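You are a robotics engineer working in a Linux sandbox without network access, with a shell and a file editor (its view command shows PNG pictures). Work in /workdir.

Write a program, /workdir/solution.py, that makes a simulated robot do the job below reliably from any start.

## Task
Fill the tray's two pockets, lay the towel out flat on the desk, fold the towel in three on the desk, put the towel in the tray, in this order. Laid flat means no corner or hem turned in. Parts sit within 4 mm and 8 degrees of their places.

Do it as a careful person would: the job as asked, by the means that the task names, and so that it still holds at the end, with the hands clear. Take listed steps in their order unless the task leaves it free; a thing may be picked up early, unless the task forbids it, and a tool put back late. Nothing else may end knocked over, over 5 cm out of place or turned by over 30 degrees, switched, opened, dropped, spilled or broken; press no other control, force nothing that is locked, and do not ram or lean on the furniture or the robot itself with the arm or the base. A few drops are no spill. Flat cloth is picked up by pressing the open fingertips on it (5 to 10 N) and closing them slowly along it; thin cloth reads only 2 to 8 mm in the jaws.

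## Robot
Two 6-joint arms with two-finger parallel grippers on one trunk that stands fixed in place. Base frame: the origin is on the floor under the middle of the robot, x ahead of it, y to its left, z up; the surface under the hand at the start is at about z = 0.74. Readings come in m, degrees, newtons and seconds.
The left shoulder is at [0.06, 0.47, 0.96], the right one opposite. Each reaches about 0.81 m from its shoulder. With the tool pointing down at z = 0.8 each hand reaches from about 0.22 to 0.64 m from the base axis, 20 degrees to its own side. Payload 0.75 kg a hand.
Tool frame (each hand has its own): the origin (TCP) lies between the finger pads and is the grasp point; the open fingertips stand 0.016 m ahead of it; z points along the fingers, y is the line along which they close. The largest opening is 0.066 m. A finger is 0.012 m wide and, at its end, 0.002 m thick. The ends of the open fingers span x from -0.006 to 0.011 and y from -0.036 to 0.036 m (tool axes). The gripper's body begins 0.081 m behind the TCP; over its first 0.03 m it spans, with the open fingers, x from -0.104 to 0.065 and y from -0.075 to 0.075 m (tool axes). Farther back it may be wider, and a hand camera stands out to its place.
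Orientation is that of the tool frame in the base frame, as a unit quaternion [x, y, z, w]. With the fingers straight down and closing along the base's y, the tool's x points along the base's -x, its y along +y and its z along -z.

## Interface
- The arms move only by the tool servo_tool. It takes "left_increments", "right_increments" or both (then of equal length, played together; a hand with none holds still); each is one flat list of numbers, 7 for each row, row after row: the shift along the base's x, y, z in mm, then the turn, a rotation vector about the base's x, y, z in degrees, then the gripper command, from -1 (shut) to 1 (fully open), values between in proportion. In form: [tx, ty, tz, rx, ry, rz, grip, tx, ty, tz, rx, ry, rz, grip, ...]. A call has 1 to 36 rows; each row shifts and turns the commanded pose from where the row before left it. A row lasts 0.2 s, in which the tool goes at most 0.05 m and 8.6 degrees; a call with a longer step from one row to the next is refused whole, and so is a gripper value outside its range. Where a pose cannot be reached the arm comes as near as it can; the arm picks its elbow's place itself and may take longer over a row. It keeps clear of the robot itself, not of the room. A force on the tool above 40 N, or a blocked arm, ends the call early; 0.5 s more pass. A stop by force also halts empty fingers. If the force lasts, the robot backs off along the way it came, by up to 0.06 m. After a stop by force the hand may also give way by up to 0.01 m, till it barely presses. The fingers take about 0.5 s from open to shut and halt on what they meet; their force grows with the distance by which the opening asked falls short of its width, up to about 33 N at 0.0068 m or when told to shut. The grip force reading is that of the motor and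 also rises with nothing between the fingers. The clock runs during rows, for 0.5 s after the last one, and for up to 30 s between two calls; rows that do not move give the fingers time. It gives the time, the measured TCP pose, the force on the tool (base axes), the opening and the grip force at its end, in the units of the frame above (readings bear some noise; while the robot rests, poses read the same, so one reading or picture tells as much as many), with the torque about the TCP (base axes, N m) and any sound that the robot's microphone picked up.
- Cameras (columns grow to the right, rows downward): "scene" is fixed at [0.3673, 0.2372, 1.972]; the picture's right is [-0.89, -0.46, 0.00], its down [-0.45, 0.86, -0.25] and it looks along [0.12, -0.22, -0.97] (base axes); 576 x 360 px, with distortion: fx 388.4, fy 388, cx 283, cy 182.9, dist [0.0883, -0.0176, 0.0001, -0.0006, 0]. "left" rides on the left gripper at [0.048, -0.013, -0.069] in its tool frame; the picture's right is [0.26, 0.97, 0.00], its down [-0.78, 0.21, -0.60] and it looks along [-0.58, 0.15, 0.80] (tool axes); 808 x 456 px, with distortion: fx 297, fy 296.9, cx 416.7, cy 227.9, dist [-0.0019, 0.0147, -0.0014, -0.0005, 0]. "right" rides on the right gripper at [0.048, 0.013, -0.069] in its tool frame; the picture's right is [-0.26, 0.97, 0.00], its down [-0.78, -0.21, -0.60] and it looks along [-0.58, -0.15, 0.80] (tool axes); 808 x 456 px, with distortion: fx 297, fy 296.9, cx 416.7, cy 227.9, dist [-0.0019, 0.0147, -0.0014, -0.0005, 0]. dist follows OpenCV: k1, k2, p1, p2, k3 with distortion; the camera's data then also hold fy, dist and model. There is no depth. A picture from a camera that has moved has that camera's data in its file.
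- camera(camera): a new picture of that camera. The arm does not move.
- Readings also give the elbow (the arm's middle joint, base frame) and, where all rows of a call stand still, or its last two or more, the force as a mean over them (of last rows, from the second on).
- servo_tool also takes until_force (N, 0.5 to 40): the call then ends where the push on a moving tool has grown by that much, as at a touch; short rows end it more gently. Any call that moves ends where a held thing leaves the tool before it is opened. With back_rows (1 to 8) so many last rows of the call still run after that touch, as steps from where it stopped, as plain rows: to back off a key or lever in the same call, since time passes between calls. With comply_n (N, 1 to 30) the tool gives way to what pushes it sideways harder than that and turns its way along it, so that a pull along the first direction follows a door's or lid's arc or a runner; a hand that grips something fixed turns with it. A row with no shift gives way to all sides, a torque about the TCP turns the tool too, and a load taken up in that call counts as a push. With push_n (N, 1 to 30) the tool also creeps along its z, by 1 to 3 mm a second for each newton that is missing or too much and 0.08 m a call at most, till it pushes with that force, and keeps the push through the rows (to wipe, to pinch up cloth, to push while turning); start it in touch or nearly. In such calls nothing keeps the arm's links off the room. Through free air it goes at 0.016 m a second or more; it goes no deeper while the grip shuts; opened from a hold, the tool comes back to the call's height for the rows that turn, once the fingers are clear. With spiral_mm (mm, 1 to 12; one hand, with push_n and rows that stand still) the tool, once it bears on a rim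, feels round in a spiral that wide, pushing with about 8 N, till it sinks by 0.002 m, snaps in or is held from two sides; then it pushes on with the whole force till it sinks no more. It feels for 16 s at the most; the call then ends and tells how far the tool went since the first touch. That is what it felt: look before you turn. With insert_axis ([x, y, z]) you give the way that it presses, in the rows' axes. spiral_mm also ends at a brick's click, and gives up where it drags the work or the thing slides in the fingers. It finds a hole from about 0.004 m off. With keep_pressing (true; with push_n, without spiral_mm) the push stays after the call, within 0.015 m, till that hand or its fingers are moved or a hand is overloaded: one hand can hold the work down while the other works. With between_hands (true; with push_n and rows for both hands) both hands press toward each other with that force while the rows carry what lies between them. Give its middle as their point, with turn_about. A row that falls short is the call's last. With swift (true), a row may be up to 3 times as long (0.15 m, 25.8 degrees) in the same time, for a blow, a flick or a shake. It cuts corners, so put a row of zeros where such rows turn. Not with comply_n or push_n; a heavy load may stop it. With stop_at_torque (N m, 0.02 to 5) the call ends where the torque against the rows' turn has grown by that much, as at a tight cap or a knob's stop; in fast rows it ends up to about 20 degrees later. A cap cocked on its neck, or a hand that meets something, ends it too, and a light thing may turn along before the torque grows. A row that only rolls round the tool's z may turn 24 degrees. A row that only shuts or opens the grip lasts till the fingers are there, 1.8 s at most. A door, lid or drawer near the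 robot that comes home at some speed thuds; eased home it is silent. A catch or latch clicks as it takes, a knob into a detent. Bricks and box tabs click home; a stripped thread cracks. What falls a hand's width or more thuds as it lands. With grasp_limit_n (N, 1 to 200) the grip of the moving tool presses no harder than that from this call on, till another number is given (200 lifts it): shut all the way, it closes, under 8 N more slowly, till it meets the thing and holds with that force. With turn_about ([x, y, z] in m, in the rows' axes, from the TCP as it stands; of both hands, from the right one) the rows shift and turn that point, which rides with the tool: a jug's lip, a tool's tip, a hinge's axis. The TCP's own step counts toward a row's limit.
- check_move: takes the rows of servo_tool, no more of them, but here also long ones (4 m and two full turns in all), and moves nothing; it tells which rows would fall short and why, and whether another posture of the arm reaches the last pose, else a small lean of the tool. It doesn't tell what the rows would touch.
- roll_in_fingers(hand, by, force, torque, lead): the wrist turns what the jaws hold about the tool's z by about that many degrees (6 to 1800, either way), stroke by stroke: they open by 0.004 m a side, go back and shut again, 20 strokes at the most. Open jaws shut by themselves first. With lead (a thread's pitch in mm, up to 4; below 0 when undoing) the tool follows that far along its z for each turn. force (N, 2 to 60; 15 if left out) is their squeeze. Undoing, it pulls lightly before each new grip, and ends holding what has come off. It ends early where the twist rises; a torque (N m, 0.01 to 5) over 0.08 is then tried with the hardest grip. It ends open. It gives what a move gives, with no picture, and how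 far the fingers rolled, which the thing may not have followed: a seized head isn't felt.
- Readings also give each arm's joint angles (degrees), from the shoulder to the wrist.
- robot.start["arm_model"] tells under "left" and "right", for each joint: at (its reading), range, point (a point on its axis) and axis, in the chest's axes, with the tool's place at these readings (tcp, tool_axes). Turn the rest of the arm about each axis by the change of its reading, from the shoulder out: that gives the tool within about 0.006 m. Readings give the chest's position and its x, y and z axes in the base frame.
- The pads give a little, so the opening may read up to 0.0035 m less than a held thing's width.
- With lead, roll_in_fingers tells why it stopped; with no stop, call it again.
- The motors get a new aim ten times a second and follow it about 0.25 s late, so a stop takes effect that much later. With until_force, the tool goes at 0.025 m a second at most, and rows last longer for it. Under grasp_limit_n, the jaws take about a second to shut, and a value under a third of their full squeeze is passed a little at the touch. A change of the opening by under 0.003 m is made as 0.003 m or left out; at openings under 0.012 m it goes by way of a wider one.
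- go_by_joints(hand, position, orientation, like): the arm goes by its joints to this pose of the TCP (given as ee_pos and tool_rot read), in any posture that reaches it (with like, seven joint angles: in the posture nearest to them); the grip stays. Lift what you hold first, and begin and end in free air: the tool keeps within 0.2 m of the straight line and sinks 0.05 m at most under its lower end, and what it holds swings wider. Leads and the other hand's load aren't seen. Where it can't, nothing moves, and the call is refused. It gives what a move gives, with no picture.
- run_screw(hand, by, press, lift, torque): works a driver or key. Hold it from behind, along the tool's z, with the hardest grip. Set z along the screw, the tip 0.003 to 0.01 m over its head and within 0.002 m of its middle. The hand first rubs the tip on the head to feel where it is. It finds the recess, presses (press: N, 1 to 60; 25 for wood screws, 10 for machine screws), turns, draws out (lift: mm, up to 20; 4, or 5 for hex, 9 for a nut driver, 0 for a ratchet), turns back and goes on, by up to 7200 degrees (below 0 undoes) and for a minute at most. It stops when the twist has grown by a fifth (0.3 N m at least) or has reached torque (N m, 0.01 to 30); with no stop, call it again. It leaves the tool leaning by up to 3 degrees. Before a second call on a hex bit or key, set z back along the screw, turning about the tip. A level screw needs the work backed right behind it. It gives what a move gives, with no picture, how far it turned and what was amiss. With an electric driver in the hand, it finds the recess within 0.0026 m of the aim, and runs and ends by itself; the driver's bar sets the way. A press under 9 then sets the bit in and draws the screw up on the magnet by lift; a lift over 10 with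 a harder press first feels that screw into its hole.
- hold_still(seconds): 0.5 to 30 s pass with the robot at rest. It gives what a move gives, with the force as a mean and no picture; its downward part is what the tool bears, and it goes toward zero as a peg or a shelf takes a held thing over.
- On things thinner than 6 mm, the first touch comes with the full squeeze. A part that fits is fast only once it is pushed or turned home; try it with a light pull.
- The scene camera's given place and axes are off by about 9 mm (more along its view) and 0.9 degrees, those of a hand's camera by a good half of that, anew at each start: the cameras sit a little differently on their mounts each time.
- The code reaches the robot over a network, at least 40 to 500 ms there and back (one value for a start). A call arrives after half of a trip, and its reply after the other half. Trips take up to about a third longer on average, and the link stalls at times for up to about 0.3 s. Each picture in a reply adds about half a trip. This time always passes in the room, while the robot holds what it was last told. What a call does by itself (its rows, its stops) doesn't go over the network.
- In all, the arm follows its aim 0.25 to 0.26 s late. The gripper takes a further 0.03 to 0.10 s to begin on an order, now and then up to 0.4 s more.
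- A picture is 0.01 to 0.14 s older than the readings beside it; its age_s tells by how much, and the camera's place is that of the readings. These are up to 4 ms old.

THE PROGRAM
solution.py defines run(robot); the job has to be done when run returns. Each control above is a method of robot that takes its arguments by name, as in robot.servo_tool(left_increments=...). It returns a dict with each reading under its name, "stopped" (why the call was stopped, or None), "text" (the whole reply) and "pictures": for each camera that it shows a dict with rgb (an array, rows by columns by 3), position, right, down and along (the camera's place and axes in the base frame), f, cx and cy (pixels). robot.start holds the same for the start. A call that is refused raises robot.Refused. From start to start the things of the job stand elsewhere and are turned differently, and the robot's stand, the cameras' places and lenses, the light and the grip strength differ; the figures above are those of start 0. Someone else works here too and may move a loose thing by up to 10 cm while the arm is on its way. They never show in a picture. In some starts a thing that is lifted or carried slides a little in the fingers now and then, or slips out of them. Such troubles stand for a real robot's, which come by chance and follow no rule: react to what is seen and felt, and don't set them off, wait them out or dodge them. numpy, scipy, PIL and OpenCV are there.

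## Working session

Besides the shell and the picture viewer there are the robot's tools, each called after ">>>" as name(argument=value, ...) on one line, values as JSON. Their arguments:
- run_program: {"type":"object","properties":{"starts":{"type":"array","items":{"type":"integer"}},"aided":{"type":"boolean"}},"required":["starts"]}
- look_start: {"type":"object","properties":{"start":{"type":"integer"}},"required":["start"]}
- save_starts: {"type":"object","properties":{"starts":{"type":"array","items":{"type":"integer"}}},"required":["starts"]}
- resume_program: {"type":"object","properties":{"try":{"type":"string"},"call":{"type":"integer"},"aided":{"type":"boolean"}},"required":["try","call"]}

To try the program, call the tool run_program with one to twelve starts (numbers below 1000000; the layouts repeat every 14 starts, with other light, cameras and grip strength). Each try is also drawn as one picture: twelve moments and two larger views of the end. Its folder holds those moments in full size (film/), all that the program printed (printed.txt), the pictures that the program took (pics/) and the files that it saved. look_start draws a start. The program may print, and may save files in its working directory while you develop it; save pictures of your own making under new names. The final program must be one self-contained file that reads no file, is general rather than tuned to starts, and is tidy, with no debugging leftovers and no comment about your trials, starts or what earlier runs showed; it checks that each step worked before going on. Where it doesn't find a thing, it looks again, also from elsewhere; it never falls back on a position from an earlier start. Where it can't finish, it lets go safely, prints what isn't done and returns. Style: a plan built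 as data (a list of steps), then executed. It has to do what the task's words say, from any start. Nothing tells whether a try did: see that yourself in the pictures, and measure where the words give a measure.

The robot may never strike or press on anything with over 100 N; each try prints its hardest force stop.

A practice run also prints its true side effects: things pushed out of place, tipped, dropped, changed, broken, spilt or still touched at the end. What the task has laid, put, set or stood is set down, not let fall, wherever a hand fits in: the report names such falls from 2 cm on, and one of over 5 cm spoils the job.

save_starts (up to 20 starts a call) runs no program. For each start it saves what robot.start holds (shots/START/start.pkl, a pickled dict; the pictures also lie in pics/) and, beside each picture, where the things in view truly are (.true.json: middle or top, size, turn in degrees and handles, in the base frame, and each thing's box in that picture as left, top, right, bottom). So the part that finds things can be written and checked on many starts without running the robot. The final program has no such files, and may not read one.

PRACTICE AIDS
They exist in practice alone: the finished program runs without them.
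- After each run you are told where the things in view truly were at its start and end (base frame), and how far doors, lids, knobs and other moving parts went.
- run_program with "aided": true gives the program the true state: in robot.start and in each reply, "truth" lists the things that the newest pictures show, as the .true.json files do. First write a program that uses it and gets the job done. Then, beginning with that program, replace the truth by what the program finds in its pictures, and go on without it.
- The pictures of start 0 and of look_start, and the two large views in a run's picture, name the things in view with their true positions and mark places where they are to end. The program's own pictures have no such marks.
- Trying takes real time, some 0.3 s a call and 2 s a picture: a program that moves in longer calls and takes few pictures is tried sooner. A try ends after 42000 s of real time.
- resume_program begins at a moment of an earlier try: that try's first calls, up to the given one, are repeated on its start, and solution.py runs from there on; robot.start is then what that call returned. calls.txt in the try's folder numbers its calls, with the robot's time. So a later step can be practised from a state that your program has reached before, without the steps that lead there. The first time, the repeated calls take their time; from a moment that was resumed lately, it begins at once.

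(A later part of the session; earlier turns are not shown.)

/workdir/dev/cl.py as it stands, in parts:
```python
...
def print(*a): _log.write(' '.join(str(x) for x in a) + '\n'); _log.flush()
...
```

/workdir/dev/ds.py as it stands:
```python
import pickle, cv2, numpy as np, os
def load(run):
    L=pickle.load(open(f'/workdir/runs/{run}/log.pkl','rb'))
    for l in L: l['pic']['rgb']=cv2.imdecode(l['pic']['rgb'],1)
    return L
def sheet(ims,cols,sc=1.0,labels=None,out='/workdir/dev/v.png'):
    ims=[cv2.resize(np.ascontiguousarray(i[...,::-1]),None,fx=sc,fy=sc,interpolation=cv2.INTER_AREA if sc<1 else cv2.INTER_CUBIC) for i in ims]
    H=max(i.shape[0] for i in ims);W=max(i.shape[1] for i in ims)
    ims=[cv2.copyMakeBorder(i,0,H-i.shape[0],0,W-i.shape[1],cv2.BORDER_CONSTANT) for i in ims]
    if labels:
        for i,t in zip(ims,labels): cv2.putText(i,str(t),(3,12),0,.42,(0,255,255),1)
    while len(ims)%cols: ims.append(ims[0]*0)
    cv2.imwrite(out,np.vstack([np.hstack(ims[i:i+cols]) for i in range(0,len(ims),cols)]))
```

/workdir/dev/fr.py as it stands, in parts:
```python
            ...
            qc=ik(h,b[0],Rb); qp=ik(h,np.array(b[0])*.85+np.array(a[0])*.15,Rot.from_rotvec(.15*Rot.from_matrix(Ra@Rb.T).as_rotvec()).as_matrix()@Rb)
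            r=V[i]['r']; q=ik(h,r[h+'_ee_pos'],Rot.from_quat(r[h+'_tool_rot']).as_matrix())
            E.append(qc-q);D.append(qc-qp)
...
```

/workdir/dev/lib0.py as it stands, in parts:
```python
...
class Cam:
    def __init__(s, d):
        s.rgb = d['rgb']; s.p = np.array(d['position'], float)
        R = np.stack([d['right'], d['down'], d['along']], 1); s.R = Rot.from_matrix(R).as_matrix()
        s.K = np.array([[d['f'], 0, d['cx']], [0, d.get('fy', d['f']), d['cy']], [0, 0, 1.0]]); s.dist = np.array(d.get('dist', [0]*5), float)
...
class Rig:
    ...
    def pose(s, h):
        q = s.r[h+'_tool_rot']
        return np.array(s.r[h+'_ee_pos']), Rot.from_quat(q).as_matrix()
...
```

View /workdir/dev/v.png

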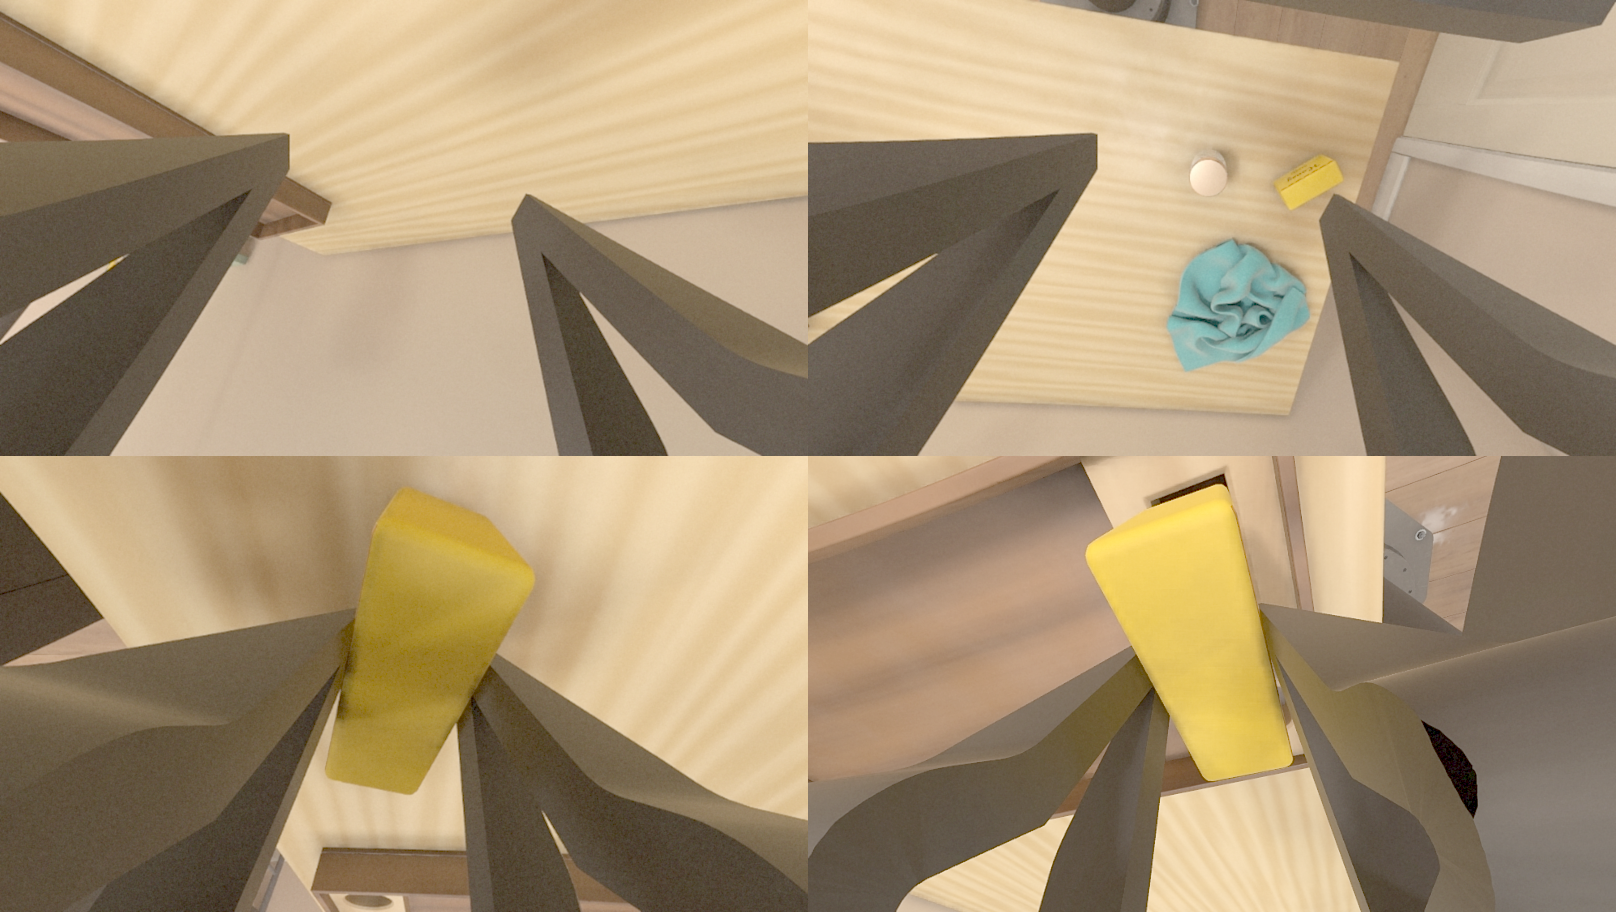

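```bash
cd /workdir; cat > dev/src/a_geometry.py <<'E'
"""Packs the gift tray: soap and jar into their pockets, then the towel, laid flat and folded in three.

Lengths are in metres and angles in degrees. A hand's pose is the six numbers
(x, y, z, yaw, lean_x, lean_y): the tool hangs straight down, is turned by yaw about the
vertical, and then leans so that its fingers point toward (lean_x, lean_y).
"""
from dataclasses import dataclass

import cv2
import numpy as np
from scipy import ndimage, optimize

HANDS = ('left', 'right')
SIDE = {'left': 1.0, 'right': -1.0}
DESK_Z = 0.74


class Trouble(Exception):
    """A step did not come out as it should."""


# ---------------------------------------------------------------- geometry

def vec(*values):
    return np.array(values, float)


def norm(v):
    return np.linalg.norm(v, axis=-1)


def unit(v):
    v = np.asarray(v, float)
    return v / np.maximum(norm(v), 1e-9)[..., None]


def heading(v):
    return np.degrees(np.arctan2(v[1], v[0]))


def toward(angle):
    return vec(np.cos(np.radians(angle)), np.sin(np.radians(angle)))


def across(v):
    return vec(-v[1], v[0])


def wrap(angle, period=360.0):
    return (angle + period / 2) % period - period / 2


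def turn(x, y, z):
    """The matrix of a rotation vector."""
    return cv2.Rodrigues(np.radians(vec(x, y, z)))[0]


def rotvec(matrix):
    return np.degrees(cv2.Rodrigues(matrix)[0].ravel())


def quaternion_axes(q):
    v, w = unit(q)[:3], unit(q)[3]
    return turn(*(unit(v) * 2 * np.degrees(np.arctan2(norm(v), w))))


STRAIGHT_DOWN = np.diag([-1.0, 1.0, -1.0])


def axes_of(pose):
    return turn(pose[5], -pose[4], 0) @ turn(0, 0, pose[3]) @ STRAIGHT_DOWN


def pose_of(hand, point, axes):
    fingers = axes[:, 2]
    lean = unit(fingers[:2]) * np.degrees(np.arctan2(norm(fingers[:2]), -fingers[2]))
    yaw = heading((turn(-lean[1], lean[0], 0) @ axes @ STRAIGHT_DOWN)[:, 0])
    bearing = bearing_of(hand, point)
    return vec(*point, bearing + wrap(yaw - bearing), *lean)


# ---------------------------------------------------------------- arms

SHOULDER = {hand: vec(0.06, 0.47 * SIDE[hand], 0.96) for hand in HANDS}
UPPER_ARM = vec(0.0596, 0.0, 0.3)
FOREARM = 0.3
WRIST_TO_TCP = 0.1997
WRIST_REACH = 0.585


def bearing_of(hand, point):
    return heading(np.asarray(point)[:2] - SHOULDER[hand][:2])


def forward(hand, q):
    """The TCP and the tool's axes at six joint angles."""
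    sense = -SIDE[hand]
    axes = turn(0, 0, sense * q[0]) @ turn(0, q[1], 0)
    point = SHOULDER[hand] + axes @ UPPER_ARM
    axes = axes @ turn(0, q[2], 0)
    point = point + FOREARM * axes[:, 2]
    axes = axes @ turn(0, 0, sense * q[3]) @ turn(0, q[4], 0) @ turn(0, 0, sense * q[5])
    return point + WRIST_TO_TCP * axes[:, 2], axes


def inverse(hand, point, axes):
    """The joint angles for a tool pose; beyond reach, those of the nearly straight arm."""
    wrist = point - WRIST_TO_TCP * axes[:, 2] - SHOULDER[hand]
    upper, offset = norm(UPPER_ARM), np.arctan2(UPPER_ARM[0], UPPER_ARM[2])
    span = min(norm(wrist), WRIST_REACH + 0.012)
    bend = np.arccos(max((span ** 2 - upper ** 2 - FOREARM ** 2) / (2 * upper * FOREARM), -1))
    rise = (np.arctan2(norm(wrist[:2]), wrist[2])
            - np.arctan2(FOREARM * np.sin(bend), upper + FOREARM * np.cos(bend)))
    rest = (turn(0, 0, heading(wrist)) @ turn(0, np.degrees(rise + bend), 0)).T @ axes
    sense = -SIDE[hand]
    return np.degrees(vec(sense * np.arctan2(wrist[1], wrist[0]), rise - offset, bend + offset,
                          sense * np.arctan2(rest[1, 2], rest[0, 2]),
                          np.arccos(np.clip(rest[2, 2], -1, 1)),
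                          sense * np.arctan2(rest[2, 1], -rest[2, 0])))


def wrist_span(hand, pose):
    return norm(pose[:3] - WRIST_TO_TCP * axes_of(pose)[:, 2] - SHOULDER[hand])


# ---------------------------------------------------------------- cameras

@dataclass
class Camera:
    """A pinhole camera with OpenCV's distortion; the columns of axes are right, down and along."""
    place: np.ndarray
    axes: np.ndarray
    focal: np.ndarray
    centre: np.ndarray
    dist: np.ndarray
    size: np.ndarray

    @staticmethod
    def of(picture):
        u, _, vt = np.linalg.svd(np.array([picture[k] for k in ('right', 'down', 'along')], float).T)
        return Camera(vec(*picture['position']), u @ vt, vec(picture['f'], picture.get('fy', picture['f'])),
                      vec(picture['cx'], picture['cy']), vec(*picture.get('dist', [0] * 5)),
                      vec(*picture['rgb'].shape[1::-1]))

    def at(self, place, axes):
        return Camera(place, axes, self.focal, self.centre, self.dist, self.size)

    def project(self, points):
        """Pixels of points; what lies behind the camera lands far outside the picture."""
        local = (points - self.place) @ self.axes
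        depth = np.maximum(local[..., 2], 1e-4)
        x, y = local[..., 0] / depth, local[..., 1] / depth
        k1, k2, p1, p2, k3 = self.dist
        r2 = np.minimum(x * x + y * y, 1.2 * np.sum((self.size / self.focal / 2) ** 2))
        gain = 1 + r2 * (k1 + r2 * (k2 + r2 * k3))
        slant = 2 * np.clip(p1 * y + p2 * x, -0.1, 0.1)
        return np.stack([x * (gain + slant) + p2 * r2, y * (gain + slant) + p1 * r2], -1) * self.focal + self.centre

    def shows(self, pixels, margin=2):
        return np.all((pixels >= margin) & (pixels <= self.size - 1 - margin), axis=-1)

    def ground(self, pixels, z):
        """Where the rays of pixels meet the level z."""
        matrix = np.array([[self.focal[0], 0, self.centre[0]], [0, self.focal[1], self.centre[1]], [0, 0, 1]])
        flat = cv2.undistortPoints(np.asarray(pixels, float).reshape(-1, 1, 2), matrix, self.dist)[:, 0]
        rays = np.c_[flat, np.ones(len(flat))] @ self.axes.T
        return self.place + rays * ((z - self.place[2]) / np.minimum(rays[:, 2], -1e-3))[:, None]


def sample(image, pixels, outside=0.0):
    """An image's values at a two-dimensional array of pixels."""
    where = np.clip(pixels, -1e4, 1e4).astype(np.float32)
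    return cv2.remap(image, where[..., 0], where[..., 1], cv2.INTER_LINEAR,
                     borderMode=cv2.BORDER_CONSTANT, borderValue=outside)


class Grid:
    """A map of the desk seen from above: rows run along x and columns along y."""

    def __init__(self, low, high, cell):
        self.low, self.cell = vec(*low), cell
        self.xs, self.ys = (np.arange(a, b, cell) for a, b in zip(low, high))
        self.xy = np.stack(np.meshgrid(self.xs, self.ys, indexing='ij'), -1)

    def points(self, z):
        return np.concatenate([self.xy, np.full(self.xy.shape[:2] + (1,), z)], -1)

    def index(self, xy):
        return (np.asarray(xy)[..., :2] - self.low) / self.cell

    def value(self, image, xy):
        where = np.moveaxis(np.atleast_2d(self.index(xy)), -1, 0)
        return ndimage.map_coordinates(image.astype(np.float32), where, order=1)
E
cat > /tmp/a.py <<'E'
import sys,pickle; sys.path.insert(0,'dev'); sys.path.insert(0,'dev/src')
from ds import *
from a_geometry import *
G=Grid((0.0,-0.7),(1.0,0.7),0.004)
ims=[]
for s in range(20,32):
    l=load(f'009_start{s}')[0]; c=Camera.of(l['pic']); f=l['pic']['rgb'].astype(np.float32)
    m=sample(f,c.project(G.points(0.74)))
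    R,Gn,B=m[...,0],m[...,1],m[...,2]
    w=np.log(np.maximum(R+Gn-1.5*B,0)+15); ch=(Gn-B)/(R+Gn+B+20)
    ims+= [m.astype(np.uint8), np.dstack([np.clip((w-3.5)*110,0,255).astype(np.uint8)]*3), np.dstack([np.clip(ch*1200,0,255).astype(np.uint8)]*3)]
sheet(ims,6,0.75)
print([pickle.load(open(f'shots/{s}/start.pkl','rb'))['chest position'] for s in range(0,20,3)])
E
python3 /tmp/a.py
```

```text
[[-0.0001, -0.0001, 0.9599], [0.0001, 0.0, 0.9601], [0.0001, 0.0001, 0.96], [-0.0, -0.0001, 0.96], [-0.0002, 0.0, 0.96], [0.0001, -0.0, 0.96], [-0.0001, -0.0001, 0.9599]]
```

View /workdir/dev/v.png

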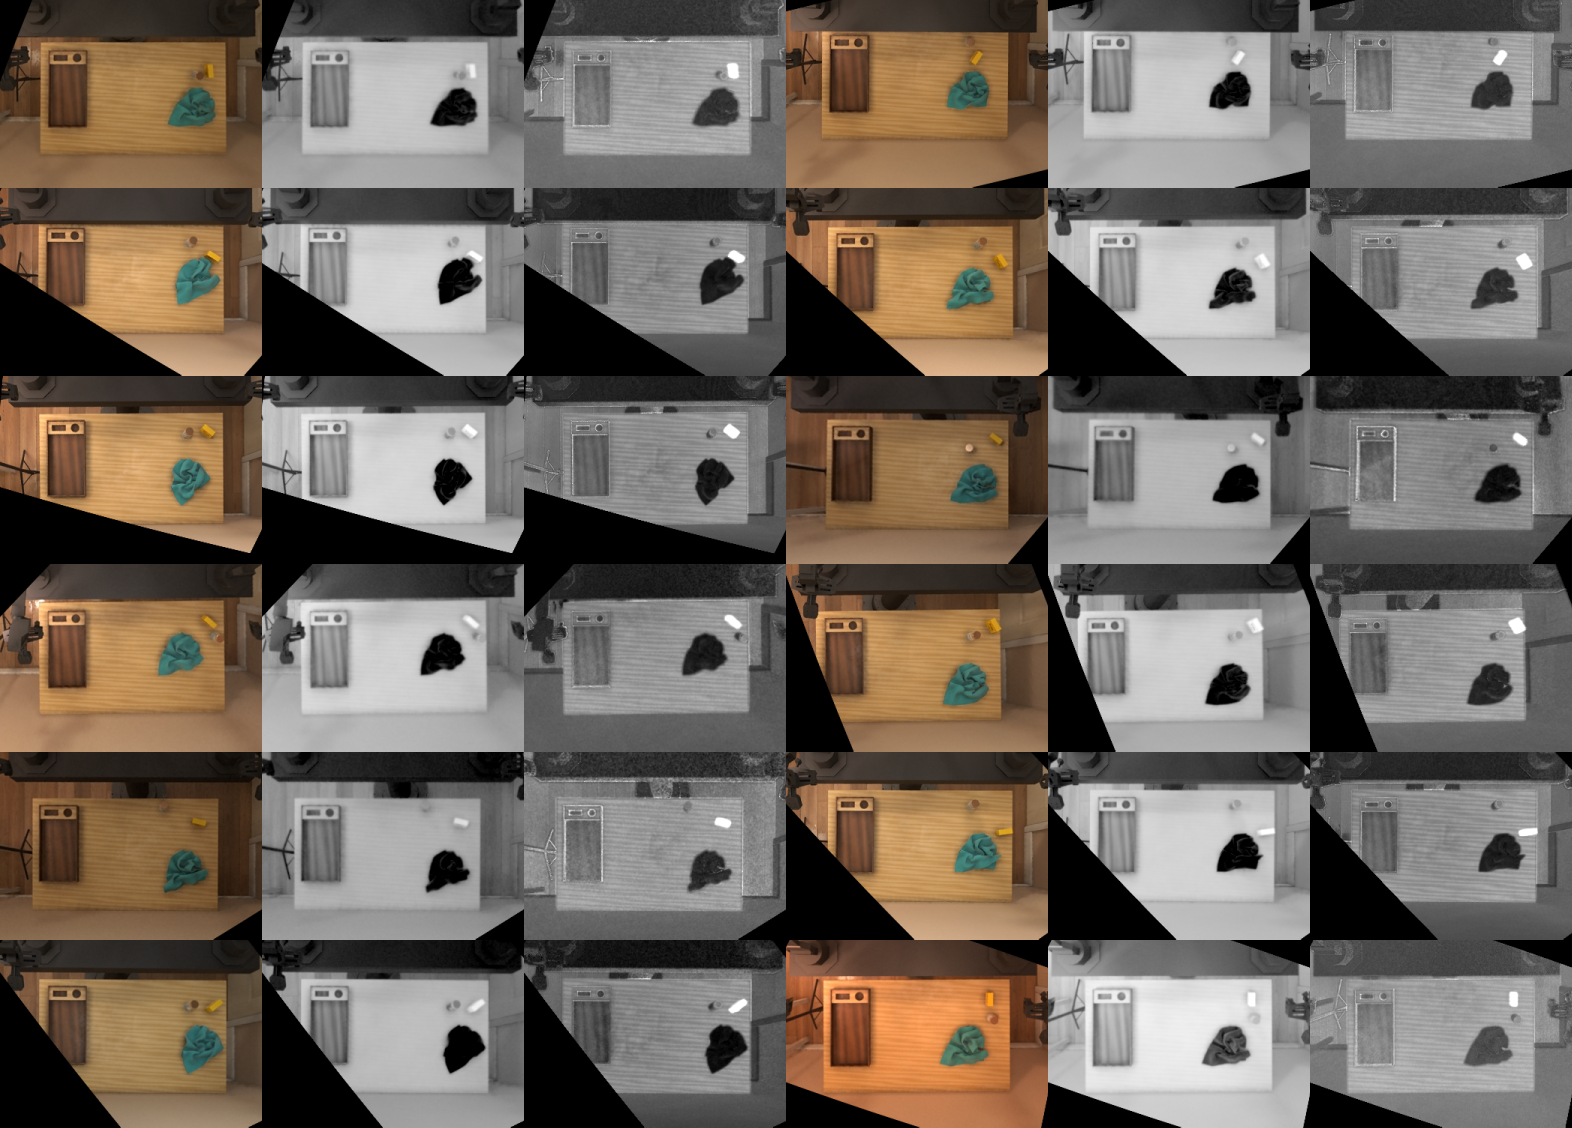

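```bash
cd /workdir; cat > dev/src/b_model.py <<'E'


# ---------------------------------------------------------------- the tray and the fingers

# In the tray's own frame x runs from the pocket block toward the towel's bay.
TRAY_HALF = vec(0.2, 0.1)
TRAY_WALL = 0.006
RIM_Z, BLOCK_Z, POCKET_EDGE_Z, TRAY_FLOOR_Z = 0.774, 0.7665, 0.7647, 0.745
BLOCK_END = -0.128
ROUND_POCKET, ROUND_POCKET_RADIUS = vec(-0.161, 0.048), 0.022
SLOT, SLOT_HALF = vec(-0.161, -0.038), vec(0.0152, 0.036)

# A finger's outline in the tool frame, from its outer root over its tip to its inner root,
# with y counted outward from the pad.
FINGER = np.array([[-0.008, 0.030, -0.030], [-0.006, 0.002, 0.016], [0.006, 0.0, 0.016], [0.018, 0.0, -0.030]])

ON_DESK, ON_TRAY, ON_TOOL = range(3)


def edge(frame, start, end, light, count):
    """Samples of an edge: rows of (frame, point, point a little along, point a little to the light side)."""
    start, end = vec(*start), vec(*end)
    points = start + np.linspace(0.04, 0.96, count)[:, None] * (end - start)
    return np.c_[np.full(count, frame), points, points + 1e-4 * unit(end - start), points + 1e-4 * vec(*light)]


def box_side(frame, centre, half, axis, sign, z, light, count):
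    out = np.eye(2)[axis] * sign
    middle, along = centre + out * half, np.eye(2)[1 - axis] * half
    return edge(frame, (*(middle - along), z), (*(middle + along), z), (*(out * light), 0), count)


def tray_edges(eye):
    """The tray's edges between light and dark wood, as seen from a point of its own frame."""
    edges = []
    block = vec((BLOCK_END - TRAY_HALF[0] + TRAY_WALL) / 2, 0)
    block_half = vec(BLOCK_END - block[0], TRAY_HALF[1] - TRAY_WALL)
    close = norm(eye - vec(*block, BLOCK_Z)) < 0.33
    for axis in (0, 1):
        for sign in (-1, 1):
            outside = sign * eye[axis] > TRAY_HALF[axis]
            edges.append(box_side(ON_TRAY, 0, TRAY_HALF, axis, sign, DESK_Z if outside else RIM_Z, 1, 20 + 14 * axis))
            if close:
                edges.append(box_side(ON_TRAY, SLOT, SLOT_HALF, axis, sign, POCKET_EDGE_Z, 1, 10 - 5 * axis))
                outside = sign * (eye[axis] - block[axis]) > block_half[axis]
                if (axis, sign) != (0, 1) or not outside:
                    edges.append(box_side(ON_TRAY, block, block_half, axis, sign, RIM_Z if outside else BLOCK_Z,
                                          -1, 20 - 13 * axis))
    for angle in range(0, 360 * int(close), 18):
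        point = ROUND_POCKET + ROUND_POCKET_RADIUS * toward(angle)
        edges.append(edge(ON_TRAY, (*point, POCKET_EDGE_Z), (*(point + 1e-4 * toward(angle + 90)), POCKET_EDGE_Z),
                          (*toward(angle), 0), 1))
    return np.concatenate(edges)


def finger_outlines(width):
    return [(FINGER + vec(0, width / 2, 0)) * vec(1, sign, 1) for sign in (-1, 1)]


def finger_edges(width):
    edges = []
    for sign, (root, outer, inner, heel) in zip((-1, 1), finger_outlines(width)):
        edges += [edge(ON_TOOL, outer, root, (-1, sign * 0.5, 0), 12), edge(ON_TOOL, outer, inner, (0, -sign, 1), 5),
                  edge(ON_TOOL, inner, heel, (0, -sign, 0), 12)]
    return np.concatenate(edges)


# ---------------------------------------------------------------- calibration

DESK_COLOUR = vec(200, 155, 85)


def wood_lightness(rgb):
    return np.log(np.maximum(rgb[..., 0] + rgb[..., 1] - 1.5 * rgb[..., 2], 0) + 15)


@dataclass
class View:
    """A picture, white-balanced, with the calibrated camera and tool pose that belong to it."""
    name: str
    rgb: np.ndarray
    raw: Camera
    joints: np.ndarray
    width: float
    camera: Camera = None
    tool: tuple = None
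    hidden: np.ndarray = None
    matches: int = 0


class Model:
    """Estimates the errors of arms and cameras and the places of desk and tray from edges in pictures.

    An arm has six joint offsets, a shift, and a turn and a shift of its camera's mount. The
    last six numbers of the state are the small errors of one picture alone.
    """
    ARM = [0.6, 0.3, 0.3, 2.5, 2.5, 2.5] + [0.008] * 3 + [0.6] * 3 + [0.005] * 3
    SPREADS = {'left': ARM, 'right': ARM, 'scene': [0.7] * 3 + [0.007] * 3, 'desk': [0.015] * 4,
               'tray': [0.01, 0.01, 2.0], 'picture': [0.12] * 3 + [0.0004] * 3}

    def __init__(self, start):
        ends = np.cumsum([len(s) for s in self.SPREADS.values()])
        self.part = {name: np.arange(end - len(s), end) for (name, s), end in zip(self.SPREADS.items(), ends)}
        self.scale = np.concatenate(list(self.SPREADS.values()))
        self.state = np.zeros(len(self.scale))
        self.cov = np.diag(self.scale ** 2)
        self.gain = {}
        self.random = np.random.default_rng(0)
        self.mount = {}
        for hand in HANDS:
            camera, axes = Camera.of(start['pictures'][hand]), quaternion_axes(start[hand + '_tool_rot'])
            self.mount[hand] = (axes.T @ (camera.place - start[hand + '_ee_pos']), axes.T @ camera.axes)

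    @property
    def desk(self):
        """Near x, far x, right y and left y of the desk's top."""
        return self.state[self.part['desk']]

    @property
    def tray(self):
        """The x, y and yaw of the tray's middle."""
        return self.state[self.part['tray']]

    def from_tray(self, xy):
        return self.tray[:2] + np.asarray(xy) @ turn(0, 0, self.tray[2])[:2, :2].T

    def to_tray(self, xy):
        return (np.asarray(xy)[..., :2] - self.tray[:2]) @ turn(0, 0, self.tray[2])[:2, :2]

    def on_desk(self, xy, margin=0.0):
        xy = np.asarray(xy)[..., :2]
        return np.all((xy > self.desk[[0, 2]] + margin) & (xy < self.desk[[1, 3]] - margin), axis=-1)

    def over_tray(self, xy, margin=0.0):
        return np.all(np.abs(self.to_tray(xy)) < TRAY_HALF + margin, axis=-1)

    def assume(self, name, values):
        """Takes a fresh rough estimate of one part and forgets what was known of it."""
        index = self.part[name]
        self.state[index] = values
        self.cov[index, :] = self.cov[:, index] = 0
        self.cov[index, index] = self.scale[index] ** 2

    def tool(self, hand, joints, state=None):
        """Where the tool truly is when the joints read so."""
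        errors = (self.state if state is None else state)[self.part[hand]]
        point, axes = forward(hand, joints + errors[:6])
        return point + errors[6:9], axes

    def joints(self, hand, pose):
        """What the joints read when the tool truly has this pose."""
        errors = self.state[self.part[hand]]
        return inverse(hand, pose[:3] - errors[6:9], axes_of(pose)) - errors[:6]

    def view(self, name, picture, width):
        raw, joints = Camera.of(picture), None
        if name in HANDS:
            axes = raw.axes @ self.mount[name][1].T
            joints = inverse(name, raw.place - axes @ self.mount[name][0], axes)
        rgb = picture['rgb'].astype(np.float32)
        view = View(name, rgb, raw, joints, width)
        self.locate(view, self.state)
        if name not in self.gain:
            pixels = view.camera.project(Grid((0.3, -0.45), (0.7, 0.45), 0.01).points(DESK_Z))
            colours = sample(rgb, pixels)[view.camera.shows(pixels) & (sample(view.hidden, pixels) == 0)]
            warm = colours[colours[:, 0] > np.median(colours[:, 0])]
            self.gain[name] = (DESK_COLOUR / np.median(warm, axis=0)).astype(np.float32)
        rgb *= self.gain[name]
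        return view

    def poses(self, view, state):
        if view.name not in HANDS:
            errors = state[self.part['scene']]
            return view.raw.at(view.raw.place + errors[3:], view.raw.axes @ turn(*errors[:3])), None
        errors, own = state[self.part[view.name]], state[self.part['picture']]
        point, axes = self.tool(view.name, view.joints, state)
        point, axes = point + own[3:], axes @ turn(*own[:3])
        place, mount = self.mount[view.name]
        return view.raw.at(point + axes @ (place + errors[12:]), axes @ mount @ turn(*errors[9:12])), (point, axes)

    def locate(self, view, state):
        view.camera, view.tool = self.poses(view, state)
        view.hidden = np.zeros(view.rgb.shape[:2], np.uint8)
        if view.tool is not None:
            for outline in finger_outlines(view.width):
                root, outer, inner, heel = view.camera.project(view.tool[0] + outline @ view.tool[1].T)
                shape = [outer + 2000 * unit(root - outer), outer, inner, inner + 2000 * unit(heel - inner)]
                cv2.fillPoly(view.hidden, [np.round(shape).astype(np.int32)], 1)
            view.hidden = cv2.dilate(view.hidden, np.ones((7, 7), np.uint8))

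    def pixels(self, view, edges, state, columns=slice(1, 4)):
        camera, tool = self.poses(view, state)
        points = edges[:, columns].copy()
        desk, tray = state[self.part['desk']], state[self.part['tray']]
        on = edges[:, 0] == ON_DESK
        points[on, :2] = desk[[0, 2]] + points[on, :2] * (desk[[1, 3]] - desk[[0, 2]])
        on = edges[:, 0] == ON_TRAY
        points[on] = points[on] @ turn(0, 0, tray[2]).T + vec(*tray[:2], 0)
        if tool is not None:
            on = edges[:, 0] == ON_TOOL
            points[on] = points[on] @ tool[1].T + tool[0]
        return camera.project(points)

    def edges_in(self, view, fingers):
        eye = view.camera.place
        edges = [tray_edges(vec(*self.to_tray(eye), eye[2]))]
        for axis in (0, 1):
            for sign in (-1, 1):
                if sign * (eye[axis] - self.desk[2 * axis + (sign > 0)]) < 0:
                    side = box_side(ON_DESK, 0.5, 0.5, axis, sign, DESK_Z, -1, 56 - 20 * axis)
                    points = np.c_[self.desk[[0, 2]] + side[:, 1:3] * (self.desk[[1, 3]] - self.desk[[0, 2]]), side[:, 3]]
                    sight = points + (eye - points) * (RIM_Z - DESK_Z) / (eye[2] - DESK_Z)
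                    edges.append(side[~self.over_tray(sight, 0.006)])
        if fingers:
            edges.append(finger_edges(view.width))
        edges = np.concatenate(edges)
        return edges[view.camera.shows(self.pixels(view, edges, self.state), 4)]

    def absorb(self, view, fingers=False, covered=None):
        """Matches the known edges in a picture and refines the whole state; False if they do not fit."""
        edges = self.edges_in(view, fingers)
        on_tool = edges[:, 0] == ON_TOOL
        wood = cv2.GaussianBlur(wood_lightness(view.rgb), (0, 0), 0.7)
        red = cv2.GaussianBlur(np.log(view.rgb[..., 0] + 15), (0, 0), 0.7)
        free = np.concatenate([self.part[name] for name in (view.name, 'desk', 'tray', 'picture')])
        state, information = self.state.copy(), np.linalg.inv(self.cov)
        for radius in (None, 6.0, 3.0, 2.0):
            pixels = self.pixels(view, edges, state)
            along = unit(self.pixels(view, edges, state, slice(4, 7)) - pixels)
            normal = along[:, ::-1] * vec(-1, 1)
            normal *= np.sign(np.sum((self.pixels(view, edges, state, slice(7, 10)) - pixels) * normal, 1))[:, None]
            slope = np.zeros((len(edges), len(state)))
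            for k in free:
                step = np.eye(len(state))[k] * self.scale[k] * 1e-3
                slope[:, k] = np.sum((self.pixels(view, edges, state + step) - pixels) * normal, 1) / step[k]
            blocked = view.hidden if covered is None else view.hidden | covered
            reach = radius or 60.0
            offsets = np.arange(-reach - 2, reach + 2.1, 0.5)
            contrast = np.where(on_tool[:, None], step_response(red, pixels, normal, offsets),
                                step_response(wood, pixels, normal, offsets, blocked))
            if radius is None:
                state += self.search(contrast, offsets, slope)
            else:
                found, shifts = strongest(contrast[:, 4:-4], offsets[4:-4])
                change = np.zeros(len(state))
                for _ in range(5):
                    misses = shifts - slope @ change
                    weights = found / (1 + (misses / (0.35 * radius)) ** 2) / 1.2 ** 2
                    updated = information + slope.T @ (slope * weights[:, None])
                    change = np.linalg.solve(updated, slope.T @ (weights * shifts) - information @ (state - self.state))
                state += change
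            self.locate(view, state)
        usable = ~on_tool & (sample(blocked, pixels[None])[0] == 0)
        view.matches = int(np.sum(usable & found & (np.abs(misses) < 1)))
        view.debug = (pixels, found, misses, usable, edges, normal, shifts)
        if view.matches < max(12, 0.45 * usable.sum()):
            view.matches = 0
            self.locate(view, self.state)
            return False
        self.state, self.cov = state, np.linalg.inv(updated)
        self.assume('picture', 0.0)
        return True

    def search(self, contrast, offsets, slope):
        """The change of state, within what is still uncertain, that brings most samples onto edges."""
        root = np.linalg.cholesky(self.cov)
        directions = np.linalg.svd(slope @ root, full_matrices=False)[2][:12]
        effect = slope @ root @ directions.T
        mean, cov, rows = np.zeros(len(directions)), np.eye(len(directions)), np.arange(len(slope))
        for blur in (8, 8, 6, 5, 4, 3, 2, 1.5):
            merit = np.clip(ndimage.gaussian_filter1d(contrast, 2 * blur, axis=1) * 5 * blur, 0, 0.5)
            draws = mean + self.random.standard_normal((1200, len(mean))) @ np.linalg.cholesky(cov).T
            columns = np.clip(np.round(2 * (draws @ effect.T - offsets[0])).astype(int), 0, len(offsets) - 1)
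            best = draws[np.argsort(0.15 * np.sum(draws ** 2, 1) - merit[rows, columns].sum(1))[:60]]
            mean, cov = best.mean(0), 1.5 * np.cov(best.T) + 1e-6 * np.eye(len(mean))
        return root @ directions.T @ mean


def step_response(image, pixels, normal, offsets, blocked=None):
    """How fast an image brightens along each normal, per half pixel."""
    line = pixels[:, None] + offsets[:, None] * normal[:, None]
    along = (normal[:, ::-1] * vec(-1, 1))[:, None]
    response = np.gradient(np.mean([sample(image, line + k * along, np.nan) for k in (-2, 0, 2)], 0), axis=1)
    if blocked is not None:
        response[sample(blocked, line) > 0] = 0
    return np.nan_to_num(response)


def strongest(response, offsets, least=0.018):
    """For each row, whether it has a clear peak, and the peak's offset."""
    rows, peak = np.arange(len(response)), response.argmax(1)
    inner = np.clip(peak, 1, len(offsets) - 2)
    before, top, after = (response[rows, inner + k] for k in (-1, 0, 1))
    fraction = np.clip(0.5 * (before - after) / np.minimum(before - 2 * top + after, -1e-9), -0.5, 0.5)
    return (peak == inner) & (top > least) & (before > 0) & (after > 0), offsets[inner] + fraction * (offsets[1] - offsets[0])


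ROOM = Grid((0.1, -0.66), (0.96, 0.66), 0.004)


def from_above(view, grid, z):
    """A picture laid onto a level, and where it truly shows that level."""
    pixels = view.camera.project(grid.points(z))
    return sample(view.rgb, pixels), view.camera.shows(pixels) & (sample(view.hidden, pixels) == 0)


def largest_patch(mask):
    labels, count = ndimage.label(mask)
    return labels == 1 + np.argmax(np.bincount(labels.ravel(), minlength=2)[1:]) if count else mask


def rough_desk(views):
    """The bounds of the light wood, or None."""
    wood = np.zeros(ROOM.xy.shape[:2], bool)
    for view in views:
        rgb, seen = from_above(view, ROOM, DESK_Z)
        yellow = (rgb[..., 1] - rgb[..., 2]) / (rgb.sum(-1) + 20)
        wood |= seen & (wood_lightness(rgb) > wood_lightness(DESK_COLOUR) - 0.35) & (ndimage.uniform_filter(yellow, 3) > 0.125)
    wood = largest_patch(ndimage.binary_opening(wood, iterations=1))
    xs, ys = (values[wood.sum(axis) > 0.2 * wood.sum(axis).max()] for values, axis in ((ROOM.xs, 1), (ROOM.ys, 0)))
    if wood.sum() * ROOM.cell ** 2 < 0.15:
        return None
    return vec(xs[0], xs[-1], ys[0], ys[-1])


def rough_tray(views):
    """The x, y and yaw at which the tray's dark shape with its light block fits best, or None."""
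    light = np.zeros(ROOM.xy.shape[:2], np.float32)
    for view in views:
        rgb, seen = from_above(view, ROOM, BLOCK_Z)
        light += seen * np.clip((wood_lightness(rgb) - wood_lightness(DESK_COLOUR) + 0.35) / 0.2, -1, 1) / len(views)
    patch = Grid((-0.26, -0.26), (0.261, 0.261), ROOM.cell)
    best = (0.0, None)
    for yaw in range(-180, 180, 4):
        own = patch.xy @ turn(0, 0, yaw)[:2, :2]
        inside, block = np.all(np.abs(own) < TRAY_HALF, -1), own[..., 0] < BLOCK_END
        border = np.all(np.abs(own) < TRAY_HALF + 0.025, -1) & ~inside
        areas = ((inside & ~block, -0.5), (inside & block, 0.15), (border, 0.35))
        score = cv2.filter2D(light, -1, sum(weight * area / area.sum() for area, weight in areas),
                             borderType=cv2.BORDER_CONSTANT)
        if score.max() > best[0]:
            best = (score.max(), vec(*ROOM.xy.reshape(-1, 2)[score.argmax()], yaw))
    return best[1] if best[0] > 0.4 else None
E
cat > dev/mk.py <<'E'
import glob,types,sys
def source(upto='z'):
    return ''.join(open(f).read() for f in sorted(glob.glob('/workdir/dev/src/[a-z]_*.py')) if f.split('/')[-1][0]<=upto)
def build(upto='z'):
    open('/workdir/dev/S.py','w').write(source(upto))
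if __name__=='__main__':
    build(sys.argv[1] if len(sys.argv)>1 else 'z')
E
cat > dev/t1.py <<'E'
import sys,pickle,time; sys.path.insert(0,'/workdir/dev')
import mk; mk.build('b')
from ds import *
from S import *
np.set_printoptions(precision=2,suppress=True,linewidth=200)
def thing(truth,n): return next((t for t in truth if t['name']==n),None)
def start_of(L):
    st={'pictures':{}}
    for h in HANDS:
        l=next(l for l in L if l['h']==h); st['pictures'][h]=l['pic']
        for k in ('_tool_rot','_ee_pos'): st[h+k]=l['r'][h+k]
    return st
def mkview(m,l): return m.view(l['h'],l['pic'],l['r'].get(l['h']+'_gripper_width',0))
def draw(v):
    im=np.clip(v.rgb,0,255).astype(np.uint8).copy(); im[v.hidden>0]//=2; im[v.hidden>0,2]+=50
    px,found,mis,us=v.debug[:4]
    for p,f,e in zip(px,found,mis): cv2.circle(im,tuple(np.round(p).astype(int).tolist()),2,(0,255,0) if f and abs(e)<1 else (255,0,0),-1)
    return im
def calib(s,use=range(19),fingers=False,show=True):
    L=load(f'009_start{s}'); m=Model(start_of(L)); v=mkview(m,L[0]); t=time.time()
    d=rough_desk([v]); tr=rough_tray([v]); m.assume('desk',d); m.assume('tray',tr); V=[]
    for i in use:
        v=mkview(m,L[i]); m.absorb(v,fingers and i>0); V.append(v)
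    D=thing(L[0]['truth'],'desk')['top']; T=thing(L[0]['truth'],'gift tray')['centre']
    ref=vec(D[0],D[0],D[1],D[1])
    if show: print(s,'rough',1000*(d-ref),'fit',1000*(m.desk-ref),'size',1000*(m.desk[[1,3]]-m.desk[[0,2]]),'tray',1000*(m.tray[:2]-T[:2]),m.tray[2].round(2),'%.1fs'%(time.time()-t),'\n    ',' '.join(f'{v.matches}/{v.debug[3].sum()}' for v in V))
    return L,m,V
if __name__=='__main__':
    for s in map(int,sys.argv[1:]): L,m,V=calib(s)
    sheet([draw(v) for v in V[:16]],4,0.5)
E
python3 dev/t1.py 20 21 22 23 24 25 26 27 28 29 31 30
```

```text
20 rough [-275.  325. -498.  490.] fit [-278.71  318.82 -493.94  500.49] size [597.53 994.43] tray [20.11  1.31] -180.0 3.1s 
     266/292 53/71 0/171 84/113 0/94 40/57 0/137 39/48 87/132 89/116 0/189 126/174 166/189 96/153 136/163 66/107 79/119 120/179 0/202
21 rough [-277.  295. -522.  470.] fit [-269.25  311.71 -512.32  492.97] size [ 580.97 1005.29] tray [ 31.55 -12.13] -180.07 2.8s 
     263/292 57/76 86/182 68/85 62/97 37/60 0/96 39/47 0/142 82/153 64/121 101/174 131/192 76/153 102/174 48/98 71/131 90/165 0/215
22 rough [-245.  319. -254.  478.] fit [-268.22  311.75 -252.15  490.82] size [579.97 742.97] tray [85.78 -6.92] -180.1 2.8s 
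     212/218 69/93 0/120 80/120 70/117 43/72 0/134 44/55 84/147 119/183 41/81 130/188 75/136 86/156 75/129 0/126 92/150 0/231 0/172
23 rough [-299.  297. -574.  498.] fit [-296.85  299.14 -584.86  501.27] size [ 595.99 1086.12] tray [1.69 4.43] -0.12 2.4s 
     185/237 57/80 0/193 75/90 60/90 36/59 44/67 38/45 0/172 93/136 133/184 124/208 121/187 97/190 194/261 67/131 177/213 95/194 80/128
24 rough [-331.  285. -670.  478.] fit [-296.17  300.08 -677.74  501.84] size [ 596.25 1179.57] tray [2.76 6.5 ] 0.11 2.9s 
     172/247 58/70 0/192 72/90 61/86 38/57 43/63 38/45 0/179 85/127 126/192 124/213 111/196 92/189 201/260 63/131 186/222 89/180 97/159
25 rough [-291.  321. -666.  470.] fit [-284.83  320.53 -695.3   481.83] size [ 605.36 1177.13] tray [65.85  9.33] -180.42 2.8s 
     197/292 61/78 0/192 80/115 0/83 32/53 0/79 35/44 0/176 0/215 55/113 0/207 0/191 0/185 0/146 0/132 0/123 0/208 0/177
26 rough [-303.  301. -510.  482.] fit [-285.19  316.28 -506.    498.57] size [ 601.48 1004.56] tray [41.88 -5.34] -180.15 2.8s 
     188/236 65/81 89/188 83/100 56/96 36/55 0/132 34/46 0/129 106/182 0/140 95/170 0/189 73/142 0/174 53/101 85/149 0/187 0/193
27 rough [-305.  287. -504.  480.] fit [-305.91  298.8  -508.28  497.89] size [ 604.71 1006.16] tray [69.33 -5.51] -179.85 2.7s 
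     187/244 16/31 96/175 86/108 0/90 30/44 0/86 40/53 91/154 137/209 89/108 113/172 0/178 95/166 0/157 77/141 0/147 0/176 0/236
28 rough [-313.  295. -500.  500.] fit [-293.61  311.08 -507.49  500.86] size [ 604.69 1008.35] tray [35.27 -4.62] -179.99 2.8s 
     207/292 15/32 95/175 97/111 37/80 35/51 37/81 35/46 0/120 76/112 0/127 115/179 96/176 100/164 0/166 64/118 0/137 95/207 0/192
29 rough [-319.  297. -618.  494.] fit [-300.28  297.06 -641.4   500.16] size [ 597.34 1141.57] tray [-1.61  0.99] 0.01 2.8s 
     194/229 61/77 0/190 76/88 54/89 32/54 43/65 28/43 0/174 104/138 128/203 116/206 130/193 96/176 198/273 61/117 180/244 92/186 102/168
31 rough [-287.  309. -514.  478.] fit [-284.88  319.09 -511.53  492.7 ] size [ 603.97 1004.23] tray [ 42.41 -10.5 ] -180.42 2.7s 
     201/236 68/85 87/191 91/121 63/102 37/58 0/143 39/49 0/133 134/205 0/121 104/171 94/176 86/147 0/160 55/109 0/131 0/202 0/201
30 rough [-291.  313. -510.  494.] fit [-290.29  309.08 -500.79  495.53] size [599.38 996.32] tray [10.49 -4.23] -0.2 2.9s 
     197/227 65/83 90/186 83/97 49/96 36/60 34/67 36/46 77/134 152/208 99/192 125/167 116/180 108/147 212/252 67/98 162/218 112/176 92/147
```

View /workdir/dev/v.png

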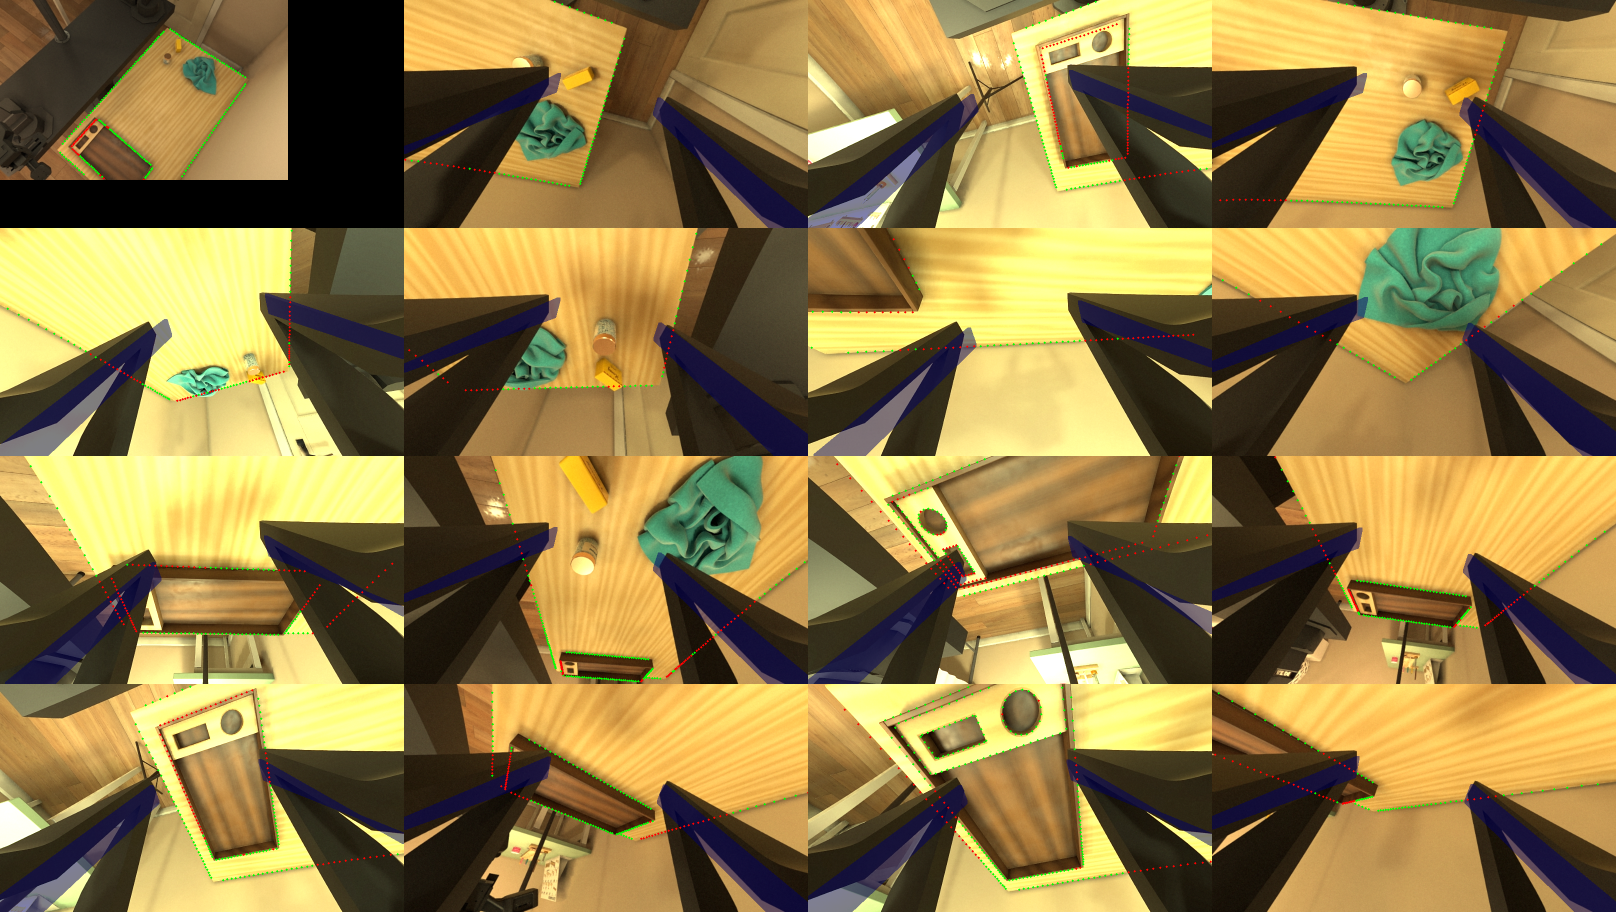

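```bash
cd /workdir; cat > /tmp/a.py <<'E'
import sys; sys.path.insert(0,'/workdir/dev')
from t1 import *
L=load('009_start30'); m=Model(start_of(L)); v=mkview(m,L[3]); c=v.camera; P,R=v.tool
obs={-1:[(0,143),(288,134),(288,170),(110,456)],1:[(808,345),(527,195),(512,222),(560,456)]}
def res(x):
    F=np.array([[x[0],x[1],-0.02],x[2:5],x[5:8],[x[8],x[9],-0.02]]); r=[]
    for s in (-1,1):
        px=c.project(P+((F+[0,.033,0])*[1,s,1])@R.T); o=np.array(obs[s],float)
        r+=[*(px[1]-o[1]),*(px[2]-o[2]),across(unit(px[0]-px[1]))@(o[0]-px[1]),across(unit(px[3]-px[2]))@(o[3]-px[2])]
    return np.array(r)
o=optimize.least_squares(res,[-.01,.02,-.006,.002,.016,.006,0,.016,.018,0]); print(o.x*1000,o.fun)
E
python3 /tmp/a.py
```

```text
[  9.44  47.29  -2.42  17.26  42.26 -16.98  16.8   41.19 -41.72  24.16] [-0.25  0.99 -0.09  0.39  0.   -0.    0.27 -1.12  0.1  -0.44  0.    0.  ]
```

```bash
cd /workdir; cat > /tmp/a.py <<'E'
import sys; sys.path.insert(0,'/workdir/dev')
from t1 import *
L=load('009_start30'); m=Model(start_of(L)); v=mkview(m,L[3]); c=v.camera; P,R=v.tool
print(m.mount['left'][0],c.focal,c.centre,v.width)
obs={-1:[(0,143),(288,134),(288,170),(110,456)],1:[(808,345),(527,195),(512,222),(560,456)]}
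def res(x):
    F=np.array([[x[0],x[1],-0.02],x[2:5],x[5:8],[x[8],x[9],-0.02]]); r=[]; cc=c.at(c.place+R@x[10:13],c.axes)
    for s in (-1,1):
        px=cc.project(P+((F+[0,.033,0])*[1,s,1])@R.T); o=np.array(obs[s],float)
        r+=[*(px[1]-o[1]),*(px[2]-o[2]),across(unit(px[0]-px[1]))@(o[0]-px[1]),across(unit(px[3]-px[2]))@(o[3]-px[2])]
    return np.r_[r,(x[7]-.016)*3000,x[6]*3000,(x[5]+.006)*3000]
o=optimize.least_squares(res,[.02,.02,.006,.002,.016,-.006,0,.016,-.018,0,0,0,0]); print(o.x*1000,o.fun)
ims=[]
for s in range(20,32):
    L=load(f'009_start{s}'); ims+=[L[5]['pic']['rgb'][80:330,150:650],L[4]['pic']['rgb'][80:330,150:650]]
sheet(ims,4,0.75)
E
python3 /tmp/a.py
```

```text
[ 0.05 -0.01 -0.07] [297.  296.9] [416.7 227.9] 0.0659
[-14.97 108.44   3.03   0.35  17.51  -6.    -0.17  16.13 -21.86   4.85 -11.36   4.09  13.09] [ 0.15  2.07  0.23  0.57 -3.53 -0.    0.3  -0.25  1.   -0.15 -2.79  0.    0.4  -0.51  0.01]
```

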